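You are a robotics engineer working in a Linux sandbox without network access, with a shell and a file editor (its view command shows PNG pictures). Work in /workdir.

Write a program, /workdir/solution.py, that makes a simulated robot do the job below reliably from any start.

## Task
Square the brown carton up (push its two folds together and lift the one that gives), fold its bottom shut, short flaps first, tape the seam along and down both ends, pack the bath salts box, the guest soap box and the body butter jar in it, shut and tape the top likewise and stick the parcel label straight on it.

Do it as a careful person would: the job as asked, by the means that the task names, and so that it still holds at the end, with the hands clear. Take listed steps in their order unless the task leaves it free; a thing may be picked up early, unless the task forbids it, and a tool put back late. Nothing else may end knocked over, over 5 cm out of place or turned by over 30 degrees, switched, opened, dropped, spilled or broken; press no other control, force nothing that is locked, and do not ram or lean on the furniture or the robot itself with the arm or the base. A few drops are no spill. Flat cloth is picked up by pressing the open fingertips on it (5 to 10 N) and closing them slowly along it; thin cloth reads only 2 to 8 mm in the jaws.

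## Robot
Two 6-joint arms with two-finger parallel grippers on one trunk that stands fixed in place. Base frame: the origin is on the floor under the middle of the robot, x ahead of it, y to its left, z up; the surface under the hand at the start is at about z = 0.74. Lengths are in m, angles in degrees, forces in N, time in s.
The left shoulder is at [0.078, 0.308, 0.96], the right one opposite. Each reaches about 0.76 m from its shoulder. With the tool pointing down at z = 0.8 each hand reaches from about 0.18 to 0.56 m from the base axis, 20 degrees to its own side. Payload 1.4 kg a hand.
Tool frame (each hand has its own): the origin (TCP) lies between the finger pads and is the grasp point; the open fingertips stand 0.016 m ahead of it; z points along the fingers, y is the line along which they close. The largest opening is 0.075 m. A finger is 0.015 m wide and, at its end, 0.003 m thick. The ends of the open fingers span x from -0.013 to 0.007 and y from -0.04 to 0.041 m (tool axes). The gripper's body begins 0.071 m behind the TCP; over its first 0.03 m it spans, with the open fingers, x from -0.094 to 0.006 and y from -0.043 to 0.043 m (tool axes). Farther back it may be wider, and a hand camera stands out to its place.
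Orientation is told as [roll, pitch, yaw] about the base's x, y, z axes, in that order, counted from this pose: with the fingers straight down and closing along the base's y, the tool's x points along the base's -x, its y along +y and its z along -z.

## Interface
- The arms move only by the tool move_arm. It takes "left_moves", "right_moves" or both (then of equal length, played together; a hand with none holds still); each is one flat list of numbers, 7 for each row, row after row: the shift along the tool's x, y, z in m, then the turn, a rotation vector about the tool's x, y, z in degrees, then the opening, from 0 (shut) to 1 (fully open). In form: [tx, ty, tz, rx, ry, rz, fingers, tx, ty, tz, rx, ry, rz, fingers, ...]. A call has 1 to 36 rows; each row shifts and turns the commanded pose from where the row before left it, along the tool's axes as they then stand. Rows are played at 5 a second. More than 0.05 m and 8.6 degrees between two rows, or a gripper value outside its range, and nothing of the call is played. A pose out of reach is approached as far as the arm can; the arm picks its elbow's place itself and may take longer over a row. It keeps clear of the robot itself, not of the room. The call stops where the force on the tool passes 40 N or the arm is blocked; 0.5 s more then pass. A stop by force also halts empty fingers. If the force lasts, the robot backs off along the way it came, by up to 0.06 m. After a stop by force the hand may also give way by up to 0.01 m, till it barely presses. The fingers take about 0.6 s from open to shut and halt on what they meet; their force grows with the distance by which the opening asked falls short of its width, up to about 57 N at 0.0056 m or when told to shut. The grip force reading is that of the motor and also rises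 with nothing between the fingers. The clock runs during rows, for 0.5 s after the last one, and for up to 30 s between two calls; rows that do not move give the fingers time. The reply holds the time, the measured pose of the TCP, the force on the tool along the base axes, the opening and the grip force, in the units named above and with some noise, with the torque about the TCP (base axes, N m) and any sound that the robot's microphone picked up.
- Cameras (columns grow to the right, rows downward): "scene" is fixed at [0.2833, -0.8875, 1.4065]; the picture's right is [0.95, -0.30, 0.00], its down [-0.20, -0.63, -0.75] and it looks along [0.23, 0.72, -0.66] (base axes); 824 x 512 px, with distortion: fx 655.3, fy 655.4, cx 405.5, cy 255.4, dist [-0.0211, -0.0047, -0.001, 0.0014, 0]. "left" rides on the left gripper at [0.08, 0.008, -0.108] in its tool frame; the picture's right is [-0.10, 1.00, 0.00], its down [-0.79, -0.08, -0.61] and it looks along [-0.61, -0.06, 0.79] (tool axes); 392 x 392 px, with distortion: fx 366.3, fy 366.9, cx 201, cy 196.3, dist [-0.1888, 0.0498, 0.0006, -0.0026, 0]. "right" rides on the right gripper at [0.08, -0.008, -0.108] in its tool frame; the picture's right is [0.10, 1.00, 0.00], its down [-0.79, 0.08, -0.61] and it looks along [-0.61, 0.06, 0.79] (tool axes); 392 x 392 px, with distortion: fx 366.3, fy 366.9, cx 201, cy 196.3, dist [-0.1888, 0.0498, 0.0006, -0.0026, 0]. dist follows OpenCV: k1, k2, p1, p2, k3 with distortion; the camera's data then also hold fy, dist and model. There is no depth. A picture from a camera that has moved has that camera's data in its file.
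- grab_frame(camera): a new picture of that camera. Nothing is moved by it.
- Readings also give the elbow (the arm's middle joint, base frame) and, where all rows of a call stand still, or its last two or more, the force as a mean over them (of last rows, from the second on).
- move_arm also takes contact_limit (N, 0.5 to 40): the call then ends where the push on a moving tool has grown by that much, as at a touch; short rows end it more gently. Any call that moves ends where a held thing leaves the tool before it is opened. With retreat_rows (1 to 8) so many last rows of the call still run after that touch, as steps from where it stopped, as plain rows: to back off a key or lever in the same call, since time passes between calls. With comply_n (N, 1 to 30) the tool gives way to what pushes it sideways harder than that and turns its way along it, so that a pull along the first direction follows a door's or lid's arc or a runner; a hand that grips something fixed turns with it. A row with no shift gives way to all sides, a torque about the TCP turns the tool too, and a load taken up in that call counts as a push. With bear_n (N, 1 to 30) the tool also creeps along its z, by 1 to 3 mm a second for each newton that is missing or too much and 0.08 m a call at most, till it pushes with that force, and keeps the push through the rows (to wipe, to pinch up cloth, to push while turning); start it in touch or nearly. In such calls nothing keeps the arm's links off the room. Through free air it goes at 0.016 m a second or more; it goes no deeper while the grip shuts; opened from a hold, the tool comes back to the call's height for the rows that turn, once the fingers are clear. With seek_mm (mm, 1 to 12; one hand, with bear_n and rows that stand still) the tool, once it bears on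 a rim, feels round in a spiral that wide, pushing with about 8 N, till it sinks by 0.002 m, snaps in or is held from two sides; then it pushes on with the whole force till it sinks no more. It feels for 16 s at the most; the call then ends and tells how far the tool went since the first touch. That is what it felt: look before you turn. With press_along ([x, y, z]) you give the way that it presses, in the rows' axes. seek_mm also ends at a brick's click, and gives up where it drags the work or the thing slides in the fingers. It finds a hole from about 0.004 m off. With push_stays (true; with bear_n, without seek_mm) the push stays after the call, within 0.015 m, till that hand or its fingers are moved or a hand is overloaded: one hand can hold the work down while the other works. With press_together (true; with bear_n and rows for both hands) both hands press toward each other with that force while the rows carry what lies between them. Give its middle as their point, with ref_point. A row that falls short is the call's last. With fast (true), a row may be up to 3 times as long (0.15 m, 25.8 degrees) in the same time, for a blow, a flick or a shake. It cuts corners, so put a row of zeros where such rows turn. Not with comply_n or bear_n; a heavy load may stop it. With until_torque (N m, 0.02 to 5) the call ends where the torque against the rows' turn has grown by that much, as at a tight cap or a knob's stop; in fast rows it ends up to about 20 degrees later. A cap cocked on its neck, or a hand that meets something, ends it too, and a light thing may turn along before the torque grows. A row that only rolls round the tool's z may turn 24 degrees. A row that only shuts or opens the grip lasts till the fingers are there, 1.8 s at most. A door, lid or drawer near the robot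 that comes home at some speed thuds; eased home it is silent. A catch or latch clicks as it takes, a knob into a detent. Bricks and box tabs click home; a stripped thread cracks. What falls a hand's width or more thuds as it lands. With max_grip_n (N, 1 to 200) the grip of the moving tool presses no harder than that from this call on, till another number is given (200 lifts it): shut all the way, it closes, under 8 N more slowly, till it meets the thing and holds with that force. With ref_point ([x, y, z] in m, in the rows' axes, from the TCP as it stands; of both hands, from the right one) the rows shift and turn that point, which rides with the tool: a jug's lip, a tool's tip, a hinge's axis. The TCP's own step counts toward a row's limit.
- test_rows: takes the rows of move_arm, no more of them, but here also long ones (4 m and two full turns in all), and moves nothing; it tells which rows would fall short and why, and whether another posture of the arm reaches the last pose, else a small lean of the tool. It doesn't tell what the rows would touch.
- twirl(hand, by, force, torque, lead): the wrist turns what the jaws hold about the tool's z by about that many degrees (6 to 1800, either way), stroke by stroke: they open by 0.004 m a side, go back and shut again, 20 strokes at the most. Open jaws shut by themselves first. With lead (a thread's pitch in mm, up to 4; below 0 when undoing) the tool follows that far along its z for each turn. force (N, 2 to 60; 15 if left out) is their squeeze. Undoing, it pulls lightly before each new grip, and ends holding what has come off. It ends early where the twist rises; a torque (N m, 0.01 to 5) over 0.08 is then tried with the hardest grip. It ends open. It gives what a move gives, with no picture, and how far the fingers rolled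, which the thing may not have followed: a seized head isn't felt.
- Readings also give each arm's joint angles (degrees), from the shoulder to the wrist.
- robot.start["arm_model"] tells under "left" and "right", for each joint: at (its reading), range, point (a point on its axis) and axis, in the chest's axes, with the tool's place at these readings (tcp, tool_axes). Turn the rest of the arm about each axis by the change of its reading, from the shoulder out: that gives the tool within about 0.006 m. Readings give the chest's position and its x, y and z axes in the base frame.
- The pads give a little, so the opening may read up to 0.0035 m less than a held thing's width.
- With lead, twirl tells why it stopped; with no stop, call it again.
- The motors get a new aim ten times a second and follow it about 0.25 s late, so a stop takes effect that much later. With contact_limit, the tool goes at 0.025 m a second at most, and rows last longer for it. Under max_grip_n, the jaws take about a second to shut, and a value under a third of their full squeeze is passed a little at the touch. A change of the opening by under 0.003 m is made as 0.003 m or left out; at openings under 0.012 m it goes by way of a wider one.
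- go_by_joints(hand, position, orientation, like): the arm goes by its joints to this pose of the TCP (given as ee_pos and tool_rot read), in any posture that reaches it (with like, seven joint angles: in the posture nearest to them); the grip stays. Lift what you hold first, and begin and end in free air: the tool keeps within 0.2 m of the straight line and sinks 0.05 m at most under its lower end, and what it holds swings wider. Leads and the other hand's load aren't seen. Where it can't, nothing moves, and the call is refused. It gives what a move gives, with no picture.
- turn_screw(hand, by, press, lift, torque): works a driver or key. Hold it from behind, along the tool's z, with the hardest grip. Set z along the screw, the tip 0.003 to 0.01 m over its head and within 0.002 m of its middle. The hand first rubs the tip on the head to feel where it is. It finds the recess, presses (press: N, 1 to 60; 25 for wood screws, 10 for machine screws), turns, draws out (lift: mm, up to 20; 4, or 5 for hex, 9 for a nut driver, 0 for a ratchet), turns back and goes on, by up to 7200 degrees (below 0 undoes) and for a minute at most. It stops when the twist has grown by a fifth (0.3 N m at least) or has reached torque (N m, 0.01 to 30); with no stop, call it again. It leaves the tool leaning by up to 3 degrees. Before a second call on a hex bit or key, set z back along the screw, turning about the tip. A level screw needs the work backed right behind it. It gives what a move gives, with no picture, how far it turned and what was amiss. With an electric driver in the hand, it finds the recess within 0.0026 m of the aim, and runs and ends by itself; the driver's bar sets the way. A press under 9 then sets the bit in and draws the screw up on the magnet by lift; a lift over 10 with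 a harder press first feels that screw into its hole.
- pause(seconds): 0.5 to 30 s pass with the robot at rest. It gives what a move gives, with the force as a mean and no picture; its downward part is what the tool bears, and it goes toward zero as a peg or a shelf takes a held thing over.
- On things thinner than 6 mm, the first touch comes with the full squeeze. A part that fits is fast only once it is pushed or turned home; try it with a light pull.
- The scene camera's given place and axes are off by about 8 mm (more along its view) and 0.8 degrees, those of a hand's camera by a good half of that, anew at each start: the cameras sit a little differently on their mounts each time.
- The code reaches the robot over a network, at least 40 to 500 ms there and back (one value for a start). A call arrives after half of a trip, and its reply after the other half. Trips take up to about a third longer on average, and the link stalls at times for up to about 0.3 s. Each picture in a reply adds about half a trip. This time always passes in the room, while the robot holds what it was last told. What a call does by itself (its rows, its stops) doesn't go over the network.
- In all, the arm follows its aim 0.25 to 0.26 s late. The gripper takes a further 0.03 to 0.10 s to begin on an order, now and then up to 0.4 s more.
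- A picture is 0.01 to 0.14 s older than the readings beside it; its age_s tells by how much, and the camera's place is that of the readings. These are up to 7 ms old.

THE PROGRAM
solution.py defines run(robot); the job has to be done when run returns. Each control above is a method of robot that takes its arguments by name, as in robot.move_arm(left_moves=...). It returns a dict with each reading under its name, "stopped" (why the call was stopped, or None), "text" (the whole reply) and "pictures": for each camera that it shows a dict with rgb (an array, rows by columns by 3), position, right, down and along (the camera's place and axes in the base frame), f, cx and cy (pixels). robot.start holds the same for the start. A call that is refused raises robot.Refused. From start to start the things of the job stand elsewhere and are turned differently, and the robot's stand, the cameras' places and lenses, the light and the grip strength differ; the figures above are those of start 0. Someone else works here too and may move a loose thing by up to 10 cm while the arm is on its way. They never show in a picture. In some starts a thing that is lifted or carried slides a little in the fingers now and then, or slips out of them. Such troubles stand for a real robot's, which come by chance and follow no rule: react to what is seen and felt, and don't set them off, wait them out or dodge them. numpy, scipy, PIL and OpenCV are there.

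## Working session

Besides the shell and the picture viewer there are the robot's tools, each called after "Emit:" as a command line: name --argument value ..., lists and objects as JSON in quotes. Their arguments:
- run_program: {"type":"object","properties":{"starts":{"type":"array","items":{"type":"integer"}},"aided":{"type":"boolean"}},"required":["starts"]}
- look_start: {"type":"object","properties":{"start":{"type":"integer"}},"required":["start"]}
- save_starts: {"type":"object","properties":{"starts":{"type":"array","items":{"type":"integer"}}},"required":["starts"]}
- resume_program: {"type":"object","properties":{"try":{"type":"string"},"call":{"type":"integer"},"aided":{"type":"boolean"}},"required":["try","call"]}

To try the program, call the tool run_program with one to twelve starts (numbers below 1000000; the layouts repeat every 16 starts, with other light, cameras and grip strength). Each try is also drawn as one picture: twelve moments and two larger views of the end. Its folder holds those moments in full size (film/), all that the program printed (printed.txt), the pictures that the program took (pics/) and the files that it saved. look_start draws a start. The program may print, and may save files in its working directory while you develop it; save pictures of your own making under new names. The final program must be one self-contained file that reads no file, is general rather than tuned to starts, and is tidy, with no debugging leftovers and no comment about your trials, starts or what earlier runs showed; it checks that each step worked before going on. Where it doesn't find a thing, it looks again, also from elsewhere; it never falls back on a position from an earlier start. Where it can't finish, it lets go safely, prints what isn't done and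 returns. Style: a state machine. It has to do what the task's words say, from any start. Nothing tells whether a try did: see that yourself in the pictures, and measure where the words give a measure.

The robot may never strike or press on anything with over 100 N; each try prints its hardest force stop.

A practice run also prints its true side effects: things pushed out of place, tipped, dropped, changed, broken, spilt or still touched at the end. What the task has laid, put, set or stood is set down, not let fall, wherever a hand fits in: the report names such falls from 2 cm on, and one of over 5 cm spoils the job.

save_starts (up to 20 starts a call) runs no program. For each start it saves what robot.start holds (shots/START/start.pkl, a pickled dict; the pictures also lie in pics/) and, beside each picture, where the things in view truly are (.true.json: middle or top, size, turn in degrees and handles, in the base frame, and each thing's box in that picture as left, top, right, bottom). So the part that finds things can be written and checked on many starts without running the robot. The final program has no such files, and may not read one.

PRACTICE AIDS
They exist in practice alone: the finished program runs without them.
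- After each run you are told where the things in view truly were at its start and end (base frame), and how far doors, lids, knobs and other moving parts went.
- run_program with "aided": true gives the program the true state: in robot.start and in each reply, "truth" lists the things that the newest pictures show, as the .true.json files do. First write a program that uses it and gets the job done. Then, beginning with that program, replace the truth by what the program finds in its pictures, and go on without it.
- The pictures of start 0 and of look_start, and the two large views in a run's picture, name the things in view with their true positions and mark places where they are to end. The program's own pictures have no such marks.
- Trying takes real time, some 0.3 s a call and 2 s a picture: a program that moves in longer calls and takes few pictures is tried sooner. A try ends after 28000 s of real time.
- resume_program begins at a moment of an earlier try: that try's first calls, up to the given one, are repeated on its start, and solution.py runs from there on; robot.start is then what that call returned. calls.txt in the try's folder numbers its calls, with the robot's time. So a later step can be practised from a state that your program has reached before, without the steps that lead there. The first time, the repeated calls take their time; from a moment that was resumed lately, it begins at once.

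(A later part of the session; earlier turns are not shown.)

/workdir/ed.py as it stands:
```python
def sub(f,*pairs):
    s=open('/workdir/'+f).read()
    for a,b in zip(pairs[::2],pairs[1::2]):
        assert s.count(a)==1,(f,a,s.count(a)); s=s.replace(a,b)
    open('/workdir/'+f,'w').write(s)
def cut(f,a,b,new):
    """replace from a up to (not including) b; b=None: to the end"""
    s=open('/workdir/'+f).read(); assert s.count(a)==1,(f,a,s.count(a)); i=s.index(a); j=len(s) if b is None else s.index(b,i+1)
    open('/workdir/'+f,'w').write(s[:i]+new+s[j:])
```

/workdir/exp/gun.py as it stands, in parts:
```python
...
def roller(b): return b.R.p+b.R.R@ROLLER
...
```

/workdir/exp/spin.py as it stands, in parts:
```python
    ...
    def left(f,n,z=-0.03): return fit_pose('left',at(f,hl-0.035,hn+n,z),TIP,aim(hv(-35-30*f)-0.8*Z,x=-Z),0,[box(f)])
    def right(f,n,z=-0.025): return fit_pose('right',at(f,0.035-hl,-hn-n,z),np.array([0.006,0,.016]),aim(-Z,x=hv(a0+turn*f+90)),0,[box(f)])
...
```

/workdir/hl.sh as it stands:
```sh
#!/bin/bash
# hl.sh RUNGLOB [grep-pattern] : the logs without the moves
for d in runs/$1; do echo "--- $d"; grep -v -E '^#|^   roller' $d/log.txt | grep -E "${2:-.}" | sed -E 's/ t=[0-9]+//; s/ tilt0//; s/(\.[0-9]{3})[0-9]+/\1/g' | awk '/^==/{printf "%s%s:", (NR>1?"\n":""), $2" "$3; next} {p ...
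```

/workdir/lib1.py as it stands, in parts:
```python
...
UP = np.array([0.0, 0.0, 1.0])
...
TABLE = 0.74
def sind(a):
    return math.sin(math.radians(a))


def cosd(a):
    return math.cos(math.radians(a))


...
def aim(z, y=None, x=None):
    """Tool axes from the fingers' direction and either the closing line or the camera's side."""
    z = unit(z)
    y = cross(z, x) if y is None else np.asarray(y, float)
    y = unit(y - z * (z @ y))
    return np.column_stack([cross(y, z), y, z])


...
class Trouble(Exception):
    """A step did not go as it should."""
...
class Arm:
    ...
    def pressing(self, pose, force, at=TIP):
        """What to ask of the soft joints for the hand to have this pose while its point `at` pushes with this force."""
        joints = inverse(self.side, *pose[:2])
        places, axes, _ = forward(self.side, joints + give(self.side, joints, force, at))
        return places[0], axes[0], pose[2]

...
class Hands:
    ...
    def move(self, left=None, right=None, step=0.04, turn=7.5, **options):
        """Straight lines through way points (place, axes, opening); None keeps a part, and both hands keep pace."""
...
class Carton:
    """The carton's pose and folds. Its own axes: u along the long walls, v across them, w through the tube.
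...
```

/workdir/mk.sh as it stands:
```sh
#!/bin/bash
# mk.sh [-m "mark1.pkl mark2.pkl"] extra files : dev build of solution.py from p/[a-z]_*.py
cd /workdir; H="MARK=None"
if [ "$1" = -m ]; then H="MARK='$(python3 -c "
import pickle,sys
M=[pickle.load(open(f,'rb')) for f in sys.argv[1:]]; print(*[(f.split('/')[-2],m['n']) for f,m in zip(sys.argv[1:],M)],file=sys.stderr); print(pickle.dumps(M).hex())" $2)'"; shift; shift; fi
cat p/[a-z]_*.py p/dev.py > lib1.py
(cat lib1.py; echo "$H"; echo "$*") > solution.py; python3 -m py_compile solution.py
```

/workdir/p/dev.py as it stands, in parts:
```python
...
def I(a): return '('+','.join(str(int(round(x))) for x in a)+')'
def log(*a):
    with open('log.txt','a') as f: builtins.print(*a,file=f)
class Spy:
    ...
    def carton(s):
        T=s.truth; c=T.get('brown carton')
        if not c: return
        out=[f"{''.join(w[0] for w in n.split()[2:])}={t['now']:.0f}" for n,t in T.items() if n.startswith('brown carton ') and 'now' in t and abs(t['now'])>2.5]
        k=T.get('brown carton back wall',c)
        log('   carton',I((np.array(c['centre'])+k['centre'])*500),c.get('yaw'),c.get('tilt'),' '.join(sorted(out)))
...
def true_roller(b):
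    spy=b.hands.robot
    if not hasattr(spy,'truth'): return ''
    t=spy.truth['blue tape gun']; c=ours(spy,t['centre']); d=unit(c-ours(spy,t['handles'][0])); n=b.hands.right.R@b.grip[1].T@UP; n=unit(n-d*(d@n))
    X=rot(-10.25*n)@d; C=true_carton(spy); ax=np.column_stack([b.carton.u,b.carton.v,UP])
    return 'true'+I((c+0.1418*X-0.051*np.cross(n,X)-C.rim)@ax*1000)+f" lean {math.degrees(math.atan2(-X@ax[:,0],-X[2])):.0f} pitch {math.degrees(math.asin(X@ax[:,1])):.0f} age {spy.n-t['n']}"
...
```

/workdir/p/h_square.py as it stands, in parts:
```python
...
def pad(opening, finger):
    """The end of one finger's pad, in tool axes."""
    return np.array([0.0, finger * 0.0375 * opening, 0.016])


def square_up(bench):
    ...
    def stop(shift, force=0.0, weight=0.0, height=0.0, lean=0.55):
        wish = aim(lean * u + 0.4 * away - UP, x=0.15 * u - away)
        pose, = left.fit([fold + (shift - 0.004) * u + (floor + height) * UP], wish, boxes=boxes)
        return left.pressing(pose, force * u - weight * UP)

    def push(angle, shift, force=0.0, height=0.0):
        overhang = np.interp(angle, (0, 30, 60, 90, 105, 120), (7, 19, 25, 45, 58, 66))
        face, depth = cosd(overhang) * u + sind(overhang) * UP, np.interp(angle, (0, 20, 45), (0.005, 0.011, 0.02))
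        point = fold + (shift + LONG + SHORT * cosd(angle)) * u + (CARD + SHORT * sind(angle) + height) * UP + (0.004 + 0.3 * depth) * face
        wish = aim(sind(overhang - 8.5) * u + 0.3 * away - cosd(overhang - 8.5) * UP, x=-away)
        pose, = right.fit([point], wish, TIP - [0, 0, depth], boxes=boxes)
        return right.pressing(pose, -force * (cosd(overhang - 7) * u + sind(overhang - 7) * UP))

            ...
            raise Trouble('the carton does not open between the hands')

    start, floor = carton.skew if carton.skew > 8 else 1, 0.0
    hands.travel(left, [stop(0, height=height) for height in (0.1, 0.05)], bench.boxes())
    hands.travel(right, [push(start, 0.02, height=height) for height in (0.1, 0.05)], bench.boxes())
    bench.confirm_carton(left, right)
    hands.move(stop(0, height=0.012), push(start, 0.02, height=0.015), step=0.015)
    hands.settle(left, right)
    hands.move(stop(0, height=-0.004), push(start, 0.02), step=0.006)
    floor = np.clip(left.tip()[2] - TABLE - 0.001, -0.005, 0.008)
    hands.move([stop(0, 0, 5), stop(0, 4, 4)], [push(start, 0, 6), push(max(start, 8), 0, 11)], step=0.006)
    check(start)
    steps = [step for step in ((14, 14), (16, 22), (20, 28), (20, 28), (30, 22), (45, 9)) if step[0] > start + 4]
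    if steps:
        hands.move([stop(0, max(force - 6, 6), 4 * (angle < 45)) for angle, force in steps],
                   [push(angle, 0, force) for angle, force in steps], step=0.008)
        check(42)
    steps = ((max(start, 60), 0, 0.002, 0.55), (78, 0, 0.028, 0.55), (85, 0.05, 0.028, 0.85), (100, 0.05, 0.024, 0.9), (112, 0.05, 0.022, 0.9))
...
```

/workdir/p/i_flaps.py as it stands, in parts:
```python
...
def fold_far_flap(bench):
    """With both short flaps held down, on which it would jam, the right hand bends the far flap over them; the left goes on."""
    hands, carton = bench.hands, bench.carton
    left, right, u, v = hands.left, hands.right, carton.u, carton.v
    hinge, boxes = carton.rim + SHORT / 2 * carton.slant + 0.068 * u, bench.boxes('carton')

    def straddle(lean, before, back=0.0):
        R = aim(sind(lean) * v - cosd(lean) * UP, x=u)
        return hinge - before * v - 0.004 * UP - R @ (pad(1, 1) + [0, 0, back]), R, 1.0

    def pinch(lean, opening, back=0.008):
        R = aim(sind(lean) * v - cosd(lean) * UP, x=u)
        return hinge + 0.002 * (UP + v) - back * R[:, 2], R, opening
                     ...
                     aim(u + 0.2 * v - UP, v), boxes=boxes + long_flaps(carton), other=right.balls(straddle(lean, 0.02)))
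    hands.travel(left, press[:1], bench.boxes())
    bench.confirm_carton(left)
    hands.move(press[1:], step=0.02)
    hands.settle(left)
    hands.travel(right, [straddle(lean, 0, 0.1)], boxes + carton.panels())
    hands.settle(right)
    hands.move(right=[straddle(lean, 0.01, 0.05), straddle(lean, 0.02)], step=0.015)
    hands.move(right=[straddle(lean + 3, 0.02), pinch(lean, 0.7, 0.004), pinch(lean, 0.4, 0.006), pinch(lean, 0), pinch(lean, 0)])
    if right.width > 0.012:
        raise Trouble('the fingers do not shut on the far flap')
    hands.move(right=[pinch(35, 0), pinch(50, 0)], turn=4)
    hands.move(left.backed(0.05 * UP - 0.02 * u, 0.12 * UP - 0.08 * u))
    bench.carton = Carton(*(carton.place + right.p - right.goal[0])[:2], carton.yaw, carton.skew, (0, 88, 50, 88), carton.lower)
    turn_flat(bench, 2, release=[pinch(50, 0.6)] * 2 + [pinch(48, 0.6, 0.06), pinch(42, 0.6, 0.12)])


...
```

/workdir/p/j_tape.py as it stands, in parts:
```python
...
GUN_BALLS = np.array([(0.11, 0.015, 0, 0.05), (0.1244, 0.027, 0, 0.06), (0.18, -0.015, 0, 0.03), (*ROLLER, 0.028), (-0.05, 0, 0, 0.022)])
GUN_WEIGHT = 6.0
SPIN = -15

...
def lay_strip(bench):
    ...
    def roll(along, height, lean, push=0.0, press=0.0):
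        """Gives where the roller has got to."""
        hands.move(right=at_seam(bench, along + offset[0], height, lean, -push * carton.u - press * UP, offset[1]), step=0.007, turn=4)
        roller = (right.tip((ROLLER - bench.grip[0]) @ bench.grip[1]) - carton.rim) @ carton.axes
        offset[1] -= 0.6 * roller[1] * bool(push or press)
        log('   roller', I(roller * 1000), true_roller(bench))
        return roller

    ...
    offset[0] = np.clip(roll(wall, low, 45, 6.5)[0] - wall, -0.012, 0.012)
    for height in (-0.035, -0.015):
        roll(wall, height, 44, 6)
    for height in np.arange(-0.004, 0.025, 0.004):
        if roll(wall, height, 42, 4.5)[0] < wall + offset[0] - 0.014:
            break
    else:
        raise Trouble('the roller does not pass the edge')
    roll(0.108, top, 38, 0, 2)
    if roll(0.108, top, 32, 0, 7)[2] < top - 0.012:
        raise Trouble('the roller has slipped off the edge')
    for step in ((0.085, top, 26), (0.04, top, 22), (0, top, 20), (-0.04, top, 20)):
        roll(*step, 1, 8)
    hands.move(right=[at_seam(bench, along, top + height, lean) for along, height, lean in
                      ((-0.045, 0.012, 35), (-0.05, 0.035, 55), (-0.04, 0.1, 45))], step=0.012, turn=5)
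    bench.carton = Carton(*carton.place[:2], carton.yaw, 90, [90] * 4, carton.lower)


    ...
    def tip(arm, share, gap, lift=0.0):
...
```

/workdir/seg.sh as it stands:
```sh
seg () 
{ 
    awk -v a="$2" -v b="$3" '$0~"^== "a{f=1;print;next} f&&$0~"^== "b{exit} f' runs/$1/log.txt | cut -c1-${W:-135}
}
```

```bash
cd /workdir && cat > /tmp/e.py <<'EOF'
from ed import *
sub('p/h_square.py',"""    hands.move(stop(0, height=-0.004), push(start, 0.02), step=0.006)
""","""    for height in (0.004, 0.001, -0.0015, -0.004):
        hands.move(stop(0, height=height), push(start, 0.02), step=0.006)
        if left.force[2] > 10 or left.tip()[2] > TABLE + height + 0.004:
            break
""")
sub('p/i_flaps.py','''would jam, the right hand bends the far flap over them; the left goes on."""''','''would jam, the right hand bends the far flap over them; the left goes on.

    The flap is as long as the fingers, so they shut at a lean and drawn back, else its edge catches in the palm.
    """''',
"""    def straddle(lean, before, back=0.0):
        R = aim(sind(lean) * v - cosd(lean) * UP, x=u)
        return hinge - before * v - 0.004 * UP - R @ (pad(1, 1) + [0, 0, back]), R, 1.0

    def pinch(lean, opening, back=0.008):""","""    def straddle(lean, before, back=0.0, opening=1.0):
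        R = aim(sind(lean) * v - cosd(lean) * UP, x=u)
        return hinge - before * v - 0.004 * UP - R @ (pad(opening, 1) + [0, 0, back]), R, opening

    def pinch(lean, opening, back=0.012):""",
"""    hands.move(right=[straddle(lean + 3, 0.02), pinch(lean, 0.7, 0.004), pinch(lean, 0.4, 0.006), pinch(lean, 0), pinch(lean, 0)])
""","""    hands.move(right=straddle(40, 0.008), turn=5)
    hands.move(right=[straddle(40, 0.003, 0, opening) for opening in np.linspace(0.93, 0.55, 7)] + [straddle(50, 0, 0, 0.55)], turn=4)
    hands.move(right=[pinch(50, opening, 0.022) for opening in (0.55, 0.4, 0.25, 0.1, 0, 0)])
""",
"""    hands.move(right=[pinch(35, 0), pinch(50, 0)], turn=4)
""","""    hands.move(right=pinch(50, 0))
""")
sub('p/j_tape.py',"""        offset[1] -= 0.6 * roller[1] * bool(push or press)
        log('   roller', I(roller * 1000), true_roller(bench))
""","""        offset[1] -= 0.5 * roller[1] * (max(push, press) > 5)
        log('   roller', I(roller * 1000), true_roller(bench), round(press, 1))
""",
"""    roll(0.108, top, 38, 0, 2)
    if roll(0.108, top, 32, 0, 7)[2] < top - 0.012:
        raise Trouble('the roller has slipped off the edge')
    for step in ((0.085, top, 26), (0.04, top, 22), (0, top, 20), (-0.04, top, 20)):
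        roll(*step, 1, 8)
""","""    roll(0.108, top, 38, 0, 2)
    press = 7
    for along, lean in ((0.108, 32), (0.1, 28), (0.08, 25), (0.04, 22), (0, 20), (-0.04, 20)):
        if roll(along, top, lean, along < 0.1, press)[2] < top - 0.012:
            raise Trouble('the roller has slipped off the edge')
        press = np.clip(press + 0.7 * (ROLLER_PRESS - GUN_WEIGHT - right.force[2]), 7, 14)
""","GUN_WEIGHT = 6.0\n","GUN_WEIGHT, ROLLER_PRESS = 6.0, 8.0\n")
EOF
PYTHONPATH=. python3 /tmp/e.py; ./mk.sh -m "runs/105_start4/mark_0172-far_flap.pkl runs/105_start6/mark_0169-far_flap.pkl runs/105_start6/mark_0703-tape.pkl runs/105_start10/mark_0080-square.pkl" "STOP=('near_flap','spin','stand','shift'); TROUBLES=1"
```

```text
('105_start4', 172) ('105_start6', 169) ('105_start6', 703) ('105_start10', 80)
```

Emit:
resume_program --try "105_start4" --call 172 --aided true

```text
start 4: the program ran to its end; ended at 484 s after 70 calls; force stops 0; side effects: none; picture: runs/106_start4/film.png
truly, at the start (base frame, m): brown carton middle [0.441, -0.114, 0.742], turned -81.0 degrees; bath salts box middle [0.49, 0.15, 0.763], turned -90.0 degrees; brown carton inside top [0.397, -0.121, 0.828], turned -81.0 degrees; guest soap box middle [0.395, 0.192, 0.759], turned -90.0 degrees; body butter jar middle [0.395, 0.095, 0.764], turned -90.0 degrees; parcel label middle [0.612, 0.14, 0.815], turned -99.0 degrees; brown carton front bottom flap middle [0.348, -0.129, 0.742], turned to 0.0 degrees (shut 90.0, open 0.0); brown carton left bottom flap middle [0.346, -0.094, 0.749], turned to 0.0 degrees (shut 90.0, open 0.0); brown carton back bottom flap middle [0.376, -0.297, 0.752], turned to 0.0 degrees (shut 90.0, open 0.0); brown carton left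 wall middle [0.435, -0.079, 0.749], turned to 2.0 degrees (shut 90.0, open 0.0); brown carton back wall middle [0.468, -0.281, 0.752], turned to 178.0 degrees (shut 90.0, open 0.0); brown carton front top flap middle [0.533, -0.098, 0.742], turned to 0.0 degrees (shut 90.0, open 0.0); brown carton left top flap middle [0.524, -0.064, 0.749], turned to 0.0 degrees (shut 90.0, open 0.0); brown carton back top flap middle [0.561, -0.266, 0.752], turned to 0.0 degrees (shut 90.0, open 0.0); blue tape gun middle [0.459, -0.489, 0.769], turned -1.0 degrees; toiletries tray middle [0.44, 0.15, 0.745], turned -90.0 degrees
truly, at the end (base frame, m): brown carton middle [0.399, -0.12, 0.876], turned -85.0 degrees; bath salts box middle [0.49, 0.15, 0.763], turned -90.0 degrees; brown carton inside top [0.486, -0.113, 0.921], turned -85.0 degrees; guest soap box middle [0.395, 0.192, 0.759], turned -90.0 degrees; body butter jar middle [0.395, 0.095, 0.764], turned -90.0 degrees; parcel label middle [0.612, 0.14, 0.815], turned -99.0 degrees; brown carton front bottom flap middle [0.398, -0.12, 0.97], turned to -1.1 degrees (shut 90.0, open 0.0); brown carton left bottom flap middle [0.48, -0.034, 0.925], turned to 87.4 degrees (shut 90.0, open 0.0); brown carton right bottom flap middle [0.492, -0.191, 0.926], turned to 86.1 degrees (shut 90.0, open 0.0); brown carton back bottom flap middle [0.542, -0.107, 0.958], turned to 43.6 degrees (shut 90.0, open 0.0); brown carton left wall middle [0.476, 0.009, 0.876], turned to 90.5 degrees (shut 90.0, open 0.0); brown carton right wall middle [0.496, -0.234, 0.876], turned to 90.5 degrees (shut 90.0, open 0.0); brown carton back wall middle [0.572, -0.104, 0.876], turned to 89.5 degrees (shut 90.0, open 0.0); brown carton left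 top flap middle [0.476, 0.009, 0.787], turned to -0.0 degrees (shut 90.0, open 0.0); toiletries tray middle [0.44, 0.15, 0.745], turned -90.0 degrees; brown carton right top flap middle [0.495, -0.234, 0.787], turned to -0.0 degrees (shut 90.0, open 0.0)
truly, parts that move: brown carton front bottom flap turns from 90 (shut) to 0 (open) degrees: 0 at the start, -1.5 to 3.6 on the way, -1.1 at the end; brown carton left bottom flap turns from 90 (shut) to 0 (open) degrees: 0 at the start, 0 to 101.3 on the way, 87.4 at the end; brown carton back bottom flap turns from 90 (shut) to 0 (open) degrees: 0 at the start, -2.8 to 83.1 on the way, 43.6 at the end; brown carton left wall turns from 90 (shut) to 0 (open) degrees: 2 at the start, 2 to 135 on the way, 90.5 at the end; brown carton back wall turns from 90 (shut) to 0 (open) degrees: 178 at the start, 45 to 178 on the way, 89.5 at the end; brown carton front top flap turns from 90 (shut) to 0 (open) degrees: 0 at the start, -1.2 to 2.8 on the way, 1.3 at the end; brown carton left top flap turns from 90 (shut) to 0 (open) degrees: 0 at the start, 0 to 0 on the way, -0 at the end; brown carton back top flap turns from 90 (shut) to 0 (open) degrees: 0 at the start, -0.7 to 4.2 on the way, 0.5 at the end
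far_flap: stopped in row 2 (right hand): the held thing left the tool; the commanded pose is now the
```

Emit:
resume_program --try "105_start6" --call 703 --aided true

```text
start 6: the program ran to its end; ended at 1457 s after 53 calls; force stops 0; side effects: none; picture: runs/107_start6/film.png
truly, at the start (base frame, m): brown carton middle [0.374, -0.185, 0.742], turned -92.0 degrees; bath salts box middle [0.44, 0.097, 0.763], turned -87.0 degrees; brown carton inside top [0.33, -0.183, 0.828], turned -92.0 degrees; guest soap box middle [0.343, 0.133, 0.759], turned -87.0 degrees; body butter jar middle [0.349, 0.036, 0.764], turned -87.0 degrees; parcel label middle [0.562, 0.106, 0.815], turned -91.0 degrees; brown carton left wall middle [0.375, -0.15, 0.749], turned to 2.0 degrees (shut 90.0, open 0.0); brown carton left bottom flap middle [0.285, -0.147, 0.749], turned to 0.0 degrees (shut 90.0, open 0.0); brown carton front bottom flap middle [0.28, -0.182, 0.742], turned to 0.0 degrees (shut 90.0, open 0.0); toiletries tray middle [0.39, 0.094, 0.745], turned -87.0 degrees; brown carton left top flap middle [0.465, -0.152, 0.749], turned to 0.0 degrees (shut 90.0, open 0.0); brown carton front top flap middle [0.468, -0.187, 0.742], turned to 0.0 degrees (shut 90.0, open 0.0); brown carton back wall middle [0.369, -0.355, 0.752], turned to 178.0 degrees (shut 90.0, open 0.0); brown carton back bottom flap middle [0.276, -0.352, 0.752], turned to 0.0 degrees (shut 90.0, open 0.0); brown carton right wall middle [0.369, -0.39, 0.745], turned to 2.0 degrees (shut 90.0, open 0.0); brown carton back top flap middle [0.463, -0.357, 0.752], turned to 0.0 degrees (shut 90.0, open 0.0)
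truly, at the end (base frame, m): brown carton middle [0.536, -0.174, 0.792], turned -94.0 degrees; parcel label middle [0.562, 0.106, 0.815], turned -91.0 degrees; brown carton left top flap middle [0.455, -0.09, 0.839], turned to 90.0 degrees (shut 90.0, open 0.0); brown carton back top flap middle [0.406, -0.166, 0.843], turned to 90.3 degrees (shut 90.0, open 0.0); brown carton left wall middle [0.458, -0.047, 0.792], turned to 89.8 degrees (shut 90.0, open 0.0); brown carton right top flap middle [0.444, -0.247, 0.839], turned to 90.0 degrees (shut 90.0, open 0.0); brown carton front top flap middle [0.493, -0.171, 0.843], turned to 90.0 degrees (shut 90.0, open 0.0); brown carton back wall middle [0.363, -0.163, 0.792], turned to 90.2 degrees (shut 90.0, open 0.0); toiletries tray middle [0.39, 0.094, 0.745], turned -87.0 degrees; brown carton right wall middle [0.441, -0.29, 0.792], turned to 89.8 degrees (shut 90.0, open 0.0); label feeder middle [0.588, 0.105, 0.777], turned -91.0 degrees
truly, parts that move: brown carton left wall turns from 90 (shut) to 0 (open) degrees: 2 at the start, 2 to 135 on the way, 89.8 at the end; brown carton left bottom flap turns from 90 (shut) to 0 (open) degrees: 0 at the start, -6.1 to 97.7 on the way, 89.7 at the end; brown carton front bottom flap turns from 90 (shut) to 0 (open) degrees: 0 at the start, -2.8 to 90.3 on the way, 90 at the end; brown carton left top flap turns from 90 (shut) to 0 (open) degrees: 0 at the start, -1.3 to 102.1 on the way, 90 at the end; brown carton front top flap turns from 90 (shut) to 0 (open) degrees: 0 at the start, -0.6 to 90 on the way, 90 at the end; brown carton back wall turns from 90 (shut) to 0 (open) degrees: 178 at the start, 45 to 178 on the way, 90.2 at the end; brown carton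 back bottom flap turns from 90 (shut) to 0 (open) degrees: 0 at the start, -1.6 to 90.3 on the way, 90 at the end; brown carton right wall turns from 90 (shut) to 0 (open) degrees: 2 at the start, 2 to 135 on the way, 89.8 at the end
```

```bash
cd /workdir; source seg.sh; seg 106_start4 far_flap judge | tail -n +8 | head -12; cat > roll.sh <<'EOF'
#!/bin/bash
grep -E "^#|roller|TAPED" runs/$1/log.txt | sed -E 's/(up|legs)\([0-9,-]*\)//; s/ t-?90 z[0-9]+//; s/ age 0//; s/^#[0-9]+ R\([0-9,-]*\)//' | awk '/roller/{print prev, $2,$3,$5,$7,$8} /TAPED/{print} {prev=$0}'
EOF
chmod +x roll.sh; ./roll.sh 107_start6 | head -18;  W=170 ./hl.sh "107*" | cut -d: -f1 | tr '\n' ' '
```

```text
#183 L(439,-56,925)e(4,-3,2)f(-5,4,2)w0 legs(450,-116,-90,88)(-1,61,-1,96) t90 z876 
#184 R(535,-185,1030)e(-4,2,1)f(1,0,2)w75 legs(450,-116,-90,88)(-1,61,-1,96) t90 z876 
#186 R(539,-188,1031)e(0,0,1)f(0,1,1)w75 legs(450,-116,-90,88)(-1,61,-1,96) t90 z876 
#187 R(547,-189,937)e(-5,-1,2)f(1,2,5)w75 legs(452,-117,-89,87)(-1,92,-1,96) t90 z876 
#188 R(557,-189,945)e(-1,-2,-2)f(6,3,2)w75 legs(458,-118,-88,88)(-1,97,1,96) t90 z876 
#189 R(561,-188,949)e(9,0,10)f(2,2,7)w41 legs(461,-119,-88,89)(-1,84,19,97) t90 z876 
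#190 R(549,-187,949)e(13,1,16)f(0,0,1)w30 legs(457,-119,-89,90)(-1,85,29,96) t90 z876 stopped in row 2 (right hand): the held thing lef
PRINT far_flap: stopped in row 2 (right hand): the held thing left the tool; the commanded pose is now the measured one
== recover 191 t=384
#192 L(441,-58,927)e(1,0,1)f(-1,0,2)w0 legs(457,-119,-89,90)(-1,85,29,95) t90 z876 
#193 L(438,-30,1073)e(3,-1,-1)f(-6,3,-4)w0 legs(457,-119,-89,90)(-1,85,29,85) t90 z876 
#194 R(549,-187,950)e(0,0,1)f(2,1,3)w45 legs(449,-119,-89,90)(-1,84,19,81) t90 z876 
e(8,-21,3)f(1,-10,-5)w22 (90,90,88,90) heard: rip, snap, rip (135,-2,-48) true(135,0,-52) 44 2 0.0
e(10,-20,4)f(1,-6,-9)w22 (90,90,88,90) heard: snap, rip (134,3,-34) true(136,6,-38) 42 2 0.0
e(10,-20,4)f(0,-5,-9)w22 (90,90,88,90)  (134,3,-14) true(136,6,-18) 42 2 0.0
e(10,-16,8)f(0,-5,-9)w22 (90,90,88,90) heard: rip (134,4,1) true(136,5,-3) 41 2 0.0
e(10,-16,7)f(0,-3,-8)w22 (90,90,88,90)  (134,3,5) true(134,4,2) 42 2 0.0
e(10,-12,8)f(1,-3,-6)w22 (90,90,88,90) heard: rip (125,0,17) true(124,3,13) 44 2 0.0
e(7,-4,5)f(0,-1,-9)w22 (90,90,88,90)  (115,-8,23) true(112,-6,18) 45 -0 0.0
e(10,2,11)f(4,-2,-3)w22 (90,90,88,90)  (105,10,22) true(103,12,20) 38 3 2
e(15,2,21)f(0,-1,-7)w22 (90,90,88,90)  (108,12,19) true(107,14,16) 32 3 7
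e(25,3,35)f(4,-3,3)w22 (90,90,90,90)  (103,6,15) true(101,9,14) 28 3 13.0
e(27,4,37)f(4,-3,3)w22 (90,90,90,90) heard: rip (74,-4,15) true(74,-3,12) 25 1 12.4
e(30,10,41)f(1,-1,1)w22 (90,90,90,90) heard: rip (27,-7,15) true(27,-5,12) 23 1 11.8
e(33,16,47)f(-3,-2,1)w22 (90,90,90,90) heard: rip (-17,-8,14) true(-18,-3,13) 22 1 12.7
e(38,22,52)f(-2,-2,4)w22 (90,90,90,90) heard: rip (-59,-4,14) true(-62,0,13) 22 1 13.5
TAPED 1.0 0.54 1.0
--- runs/107_start6 tape 704 judge 749 spin 755 
```

```bash
cd /workdir && cat > /tmp/e.py <<'EOF'
from ed import *
cut('p/i_flaps.py',"    hands.move(right=[straddle(40, 0.003, 0, opening)","    if right.width > 0.012:","""    for pose in ([straddle(40, 0.003, 0, opening) for opening in (0.85, 0.7, 0.55)] + [straddle(50, 0, 0, 0.55)]
                 + [pinch(50, opening, 0.018) for opening in (0.5, 0.3, 0.15, 0, 0)]):
        with contextlib.suppress(Slipped):
            hands.move(right=pose, turn=4)
""")
sub('p/i_flaps.py',"""    bench.carton = Carton(*(carton.place + right.p - right.goal[0])[:2], carton.yaw""","""    miss, along = right.p - right.goal[0], right.R[:, 2]
    bench.carton = Carton(*(carton.place + miss - along * miss[2] / along[2])[:2], carton.yaw""")
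EOF
PYTHONPATH=. python3 /tmp/e.py; ./mk.sh -m "runs/105_start4/mark_0172-far_flap.pkl" "STOP=('judge',); TROUBLES=0"
```

```text
('105_start4', 172)
```

Emit:
resume_program --try "105_start4" --call 172 --aided true

```text
start 4: the program ran to its end; ended at 415 s after 42 calls; force stops 0; side effects: none; picture: runs/108_start4/film.png
truly, at the start (base frame, m): brown carton middle [0.441, -0.114, 0.742], turned -81.0 degrees; bath salts box middle [0.49, 0.15, 0.763], turned -90.0 degrees; brown carton inside top [0.397, -0.121, 0.828], turned -81.0 degrees; guest soap box middle [0.395, 0.192, 0.759], turned -90.0 degrees; body butter jar middle [0.395, 0.095, 0.764], turned -90.0 degrees; parcel label middle [0.612, 0.14, 0.815], turned -99.0 degrees; brown carton front bottom flap middle [0.348, -0.129, 0.742], turned to 0.0 degrees (shut 90.0, open 0.0); brown carton left bottom flap middle [0.346, -0.094, 0.749], turned to 0.0 degrees (shut 90.0, open 0.0); brown carton back bottom flap middle [0.376, -0.297, 0.752], turned to 0.0 degrees (shut 90.0, open 0.0); brown carton left wall middle [0.435, -0.079, 0.749], turned to 2.0 degrees (shut 90.0, open 0.0); brown carton back wall middle [0.468, -0.281, 0.752], turned to 178.0 degrees (shut 90.0, open 0.0); brown carton front top flap middle [0.533, -0.098, 0.742], turned to 0.0 degrees (shut 90.0, open 0.0); brown carton left top flap middle [0.524, -0.064, 0.749], turned to 0.0 degrees (shut 90.0, open 0.0); brown carton back top flap middle [0.561, -0.266, 0.752], turned to 0.0 degrees (shut 90.0, open 0.0); blue tape gun middle [0.459, -0.489, 0.769], turned -1.0 degrees; toiletries tray middle [0.44, 0.15, 0.745], turned -90.0 degrees
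truly, at the end (base frame, m): brown carton middle [0.406, -0.118, 0.876], turned -87.0 degrees; bath salts box middle [0.49, 0.15, 0.763], turned -90.0 degrees; brown carton inside top [0.493, -0.113, 0.921], turned -87.0 degrees; guest soap box middle [0.395, 0.192, 0.759], turned -90.0 degrees; body butter jar middle [0.395, 0.095, 0.764], turned -90.0 degrees; parcel label middle [0.612, 0.14, 0.815], turned -99.0 degrees; brown carton left bottom flap middle [0.489, -0.035, 0.926], turned to 86.3 degrees (shut 90.0, open 0.0); brown carton right bottom flap middle [0.497, -0.192, 0.925], turned to 87.0 degrees (shut 90.0, open 0.0); brown carton front bottom flap middle [0.406, -0.118, 0.97], turned to -1.2 degrees (shut 90.0, open 0.0); brown carton left wall middle [0.487, 0.008, 0.876], turned to 89.6 degrees (shut 90.0, open 0.0); brown carton back bottom flap middle [0.551, -0.111, 0.959], turned to 42.7 degrees (shut 90.0, open 0.0); brown carton right wall middle [0.5, -0.235, 0.876], turned to 89.6 degrees (shut 90.0, open 0.0); brown carton back wall middle [0.58, -0.11, 0.876], turned to 90.4 degrees (shut 90.0, open 0.0); brown carton left top flap middle [0.487, 0.008, 0.787], turned to -0.0 degrees (shut 90.0, open 0.0); brown carton right top flap middle [0.499, -0.236, 0.787], turned to -0.0 degrees (shut 90.0, open 0.0); brown carton front top flap middle [0.407, -0.118, 0.783], turned to 0.4 degrees (shut 90.0, open 0.0)
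truly, parts that move: brown carton front bottom flap turns from 90 (shut) to 0 (open) degrees: 0 at the start, -1.4 to 0 on the way, -1.2 at the end; brown carton left bottom flap turns from 90 (shut) to 0 (open) degrees: 0 at the start, 0 to 96.4 on the way, 86.3 at the end; brown carton back bottom flap turns from 90 (shut) to 0 (open) degrees: 0 at the start, -1.4 to 81.4 on the way, 42.7 at the end; brown carton left wall turns from 90 (shut) to 0 (open) degrees: 2 at the start, 2 to 90.7 on the way, 89.6 at the end; brown carton back wall turns from 90 (shut) to 0 (open) degrees: 178 at the start, 89.3 to 178 on the way, 90.4 at the end; brown carton front top flap turns from 90 (shut) to 0 (open) degrees: 0 at the start, -0.5 to 2.8 on the way, 0.4 at the end; brown carton left top flap turns from 90 (shut) to 0 (open) degrees: 0 at the start, 0 to 0 on the way, -0 at the end; brown carton back top flap turns from 90 (shut) to 0 (open) degrees: 0 at the start, -0.1 to 4.2 on the way, 1.4 at the end
```

```bash
cd /workdir; source seg.sh; W=110 seg 108_start4 far_flap judge | tail -n +11 | head -24 | sed 's/ t90 z876//'
```

```text
#187 R(547,-189,937)e(-5,-2,1)f(0,1,7)w75 legs(452,-117,-89,87)(-1,92,-1,96) 
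#188 R(553,-190,941)e(-5,-2,-5)f(5,2,2)w75 legs(457,-117,-89,88)(-1,100,2,96) 
#189 R(560,-187,946)e(1,0,3)f(-3,-2,3)w64 legs(458,-118,-88,88)(-1,91,2,96) 
#190 R(565,-187,948)e(10,0,8)f(6,2,4)w53 legs(457,-118,-88,88)(-1,86,3,96) 
#191 R(563,-187,948)e(12,0,12)f(5,3,6)w40 legs(460,-118,-88,89)(-1,85,11,96) 
#192 R(560,-188,949)e(9,0,10)f(2,1,7)w40 legs(461,-118,-88,89)(-1,86,20,96) 
#193 R(553,-187,948)e(15,1,17)f(5,2,6)w38 legs(457,-119,-88,89)(-1,86,24,96) 
#194 R(551,-187,947)e(12,1,16)f(0,0,2)w24 legs(463,-119,-88,89)(-1,86,34,96) stopped in row 1 (right 
#195 R(548,-187,943)e(9,1,12)f(0,0,0)w13 legs(466,-119,-88,90)(-1,86,43,94) stopped in row 1 (right h
#196 R(543,-188,938)e(5,0,7)f(7,3,3)w4 legs(465,-120,-88,91)(-1,87,50,93) 
#197 R(543,-187,938)e(5,0,7)f(4,2,0)w4 legs(465,-120,-88,91)(-1,87,50,93) 
#198 R(547,-188,936)e(4,0,10)f(-6,-1,6)w4 legs(468,-120,-88,91)(-1,87,50,93) 
#199 L(453,17,1050)e(10,-4,0)f(-1,0,-2)w0 legs(469,-120,-88,91)(-1,87,50,88) 
#200 L(502,16,978)e(4,-5,5)f(-4,1,1)w38 legs(469,-120,-88,91)(-1,87,50,88) 
#202 L(501,19,978)e(4,-2,5)f(5,-2,-2)w38 legs(469,-120,-88,91)(-1,87,50,88) 
#203 L(507,-28,970)e(-1,-1,5)f(-5,3,1)w38 legs(469,-120,-88,91)(-1,87,50,88) 
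#204 L(506,-29,967)e(-2,-1,3)f(-6,2,1)w3 legs(470,-119,-88,90)(-1,87,50,88) t90 z878 
#205 L(507,-28,965)e(5,-5,22)f(-7,3,6)w3 legs(471,-119,-89,91)(-1,87,50,88) t90 z878 
#206 R(479,-189,1009)e(8,0,3)f(1,0,-3)w45 legs(469,-119,-89,90)(-1,87,49,87) 
#207 L(502,-30,956)e(5,-6,21)f(-1,2,7)w3 legs(470,-119,-89,90)(-1,88,58,88) 
#208 L(499,-32,946)e(6,-7,20)f(-1,2,7)w3 legs(471,-120,-89,90)(-1,88,66,88) 
#209 L(499,-32,937)e(7,-7,20)f(1,3,6)w3 legs(473,-120,-89,90)(-1,89,75,89) 
#210 L(499,-33,928)e(8,-6,21)f(-1,3,14)w3 legs(474,-121,-89,90)(-1,89,81,89) t90 z877 
#212 L(515,-29,974)e(4,-1,7)f(1,-1,-4)w3 legs(480,-120,-88,90)(-1,87,47,87) t88 z880 
```

```bash
cd /workdir && cat > /tmp/e.py <<'EOF'
from ed import *
sub('p/i_flaps.py',"""    for pose in ([straddle(40, 0.003, 0, opening) for opening in (0.85, 0.7, 0.55)] + [straddle(50, 0, 0, 0.55)]
                 + [pinch(50, opening, 0.018) for opening in (0.5, 0.3, 0.15, 0, 0)]):
""","""    bend = [right.pressing(straddle(lean, 0.003, 0, opening), -force * (UP + 0.3 * v))
            for lean, opening, force in ((40, 0.85, 1), (40, 0.7, 2.5), (40, 0.55, 3), (50, 0.55, 2.5))]
    for pose in bend + [pinch(50, opening, 0.018) for opening in (0.5, 0.3, 0.15, 0, 0)]:
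""")
EOF
PYTHONPATH=. python3 /tmp/e.py; ./mk.sh "TROUBLES=4"
```

```text
(no output)
```

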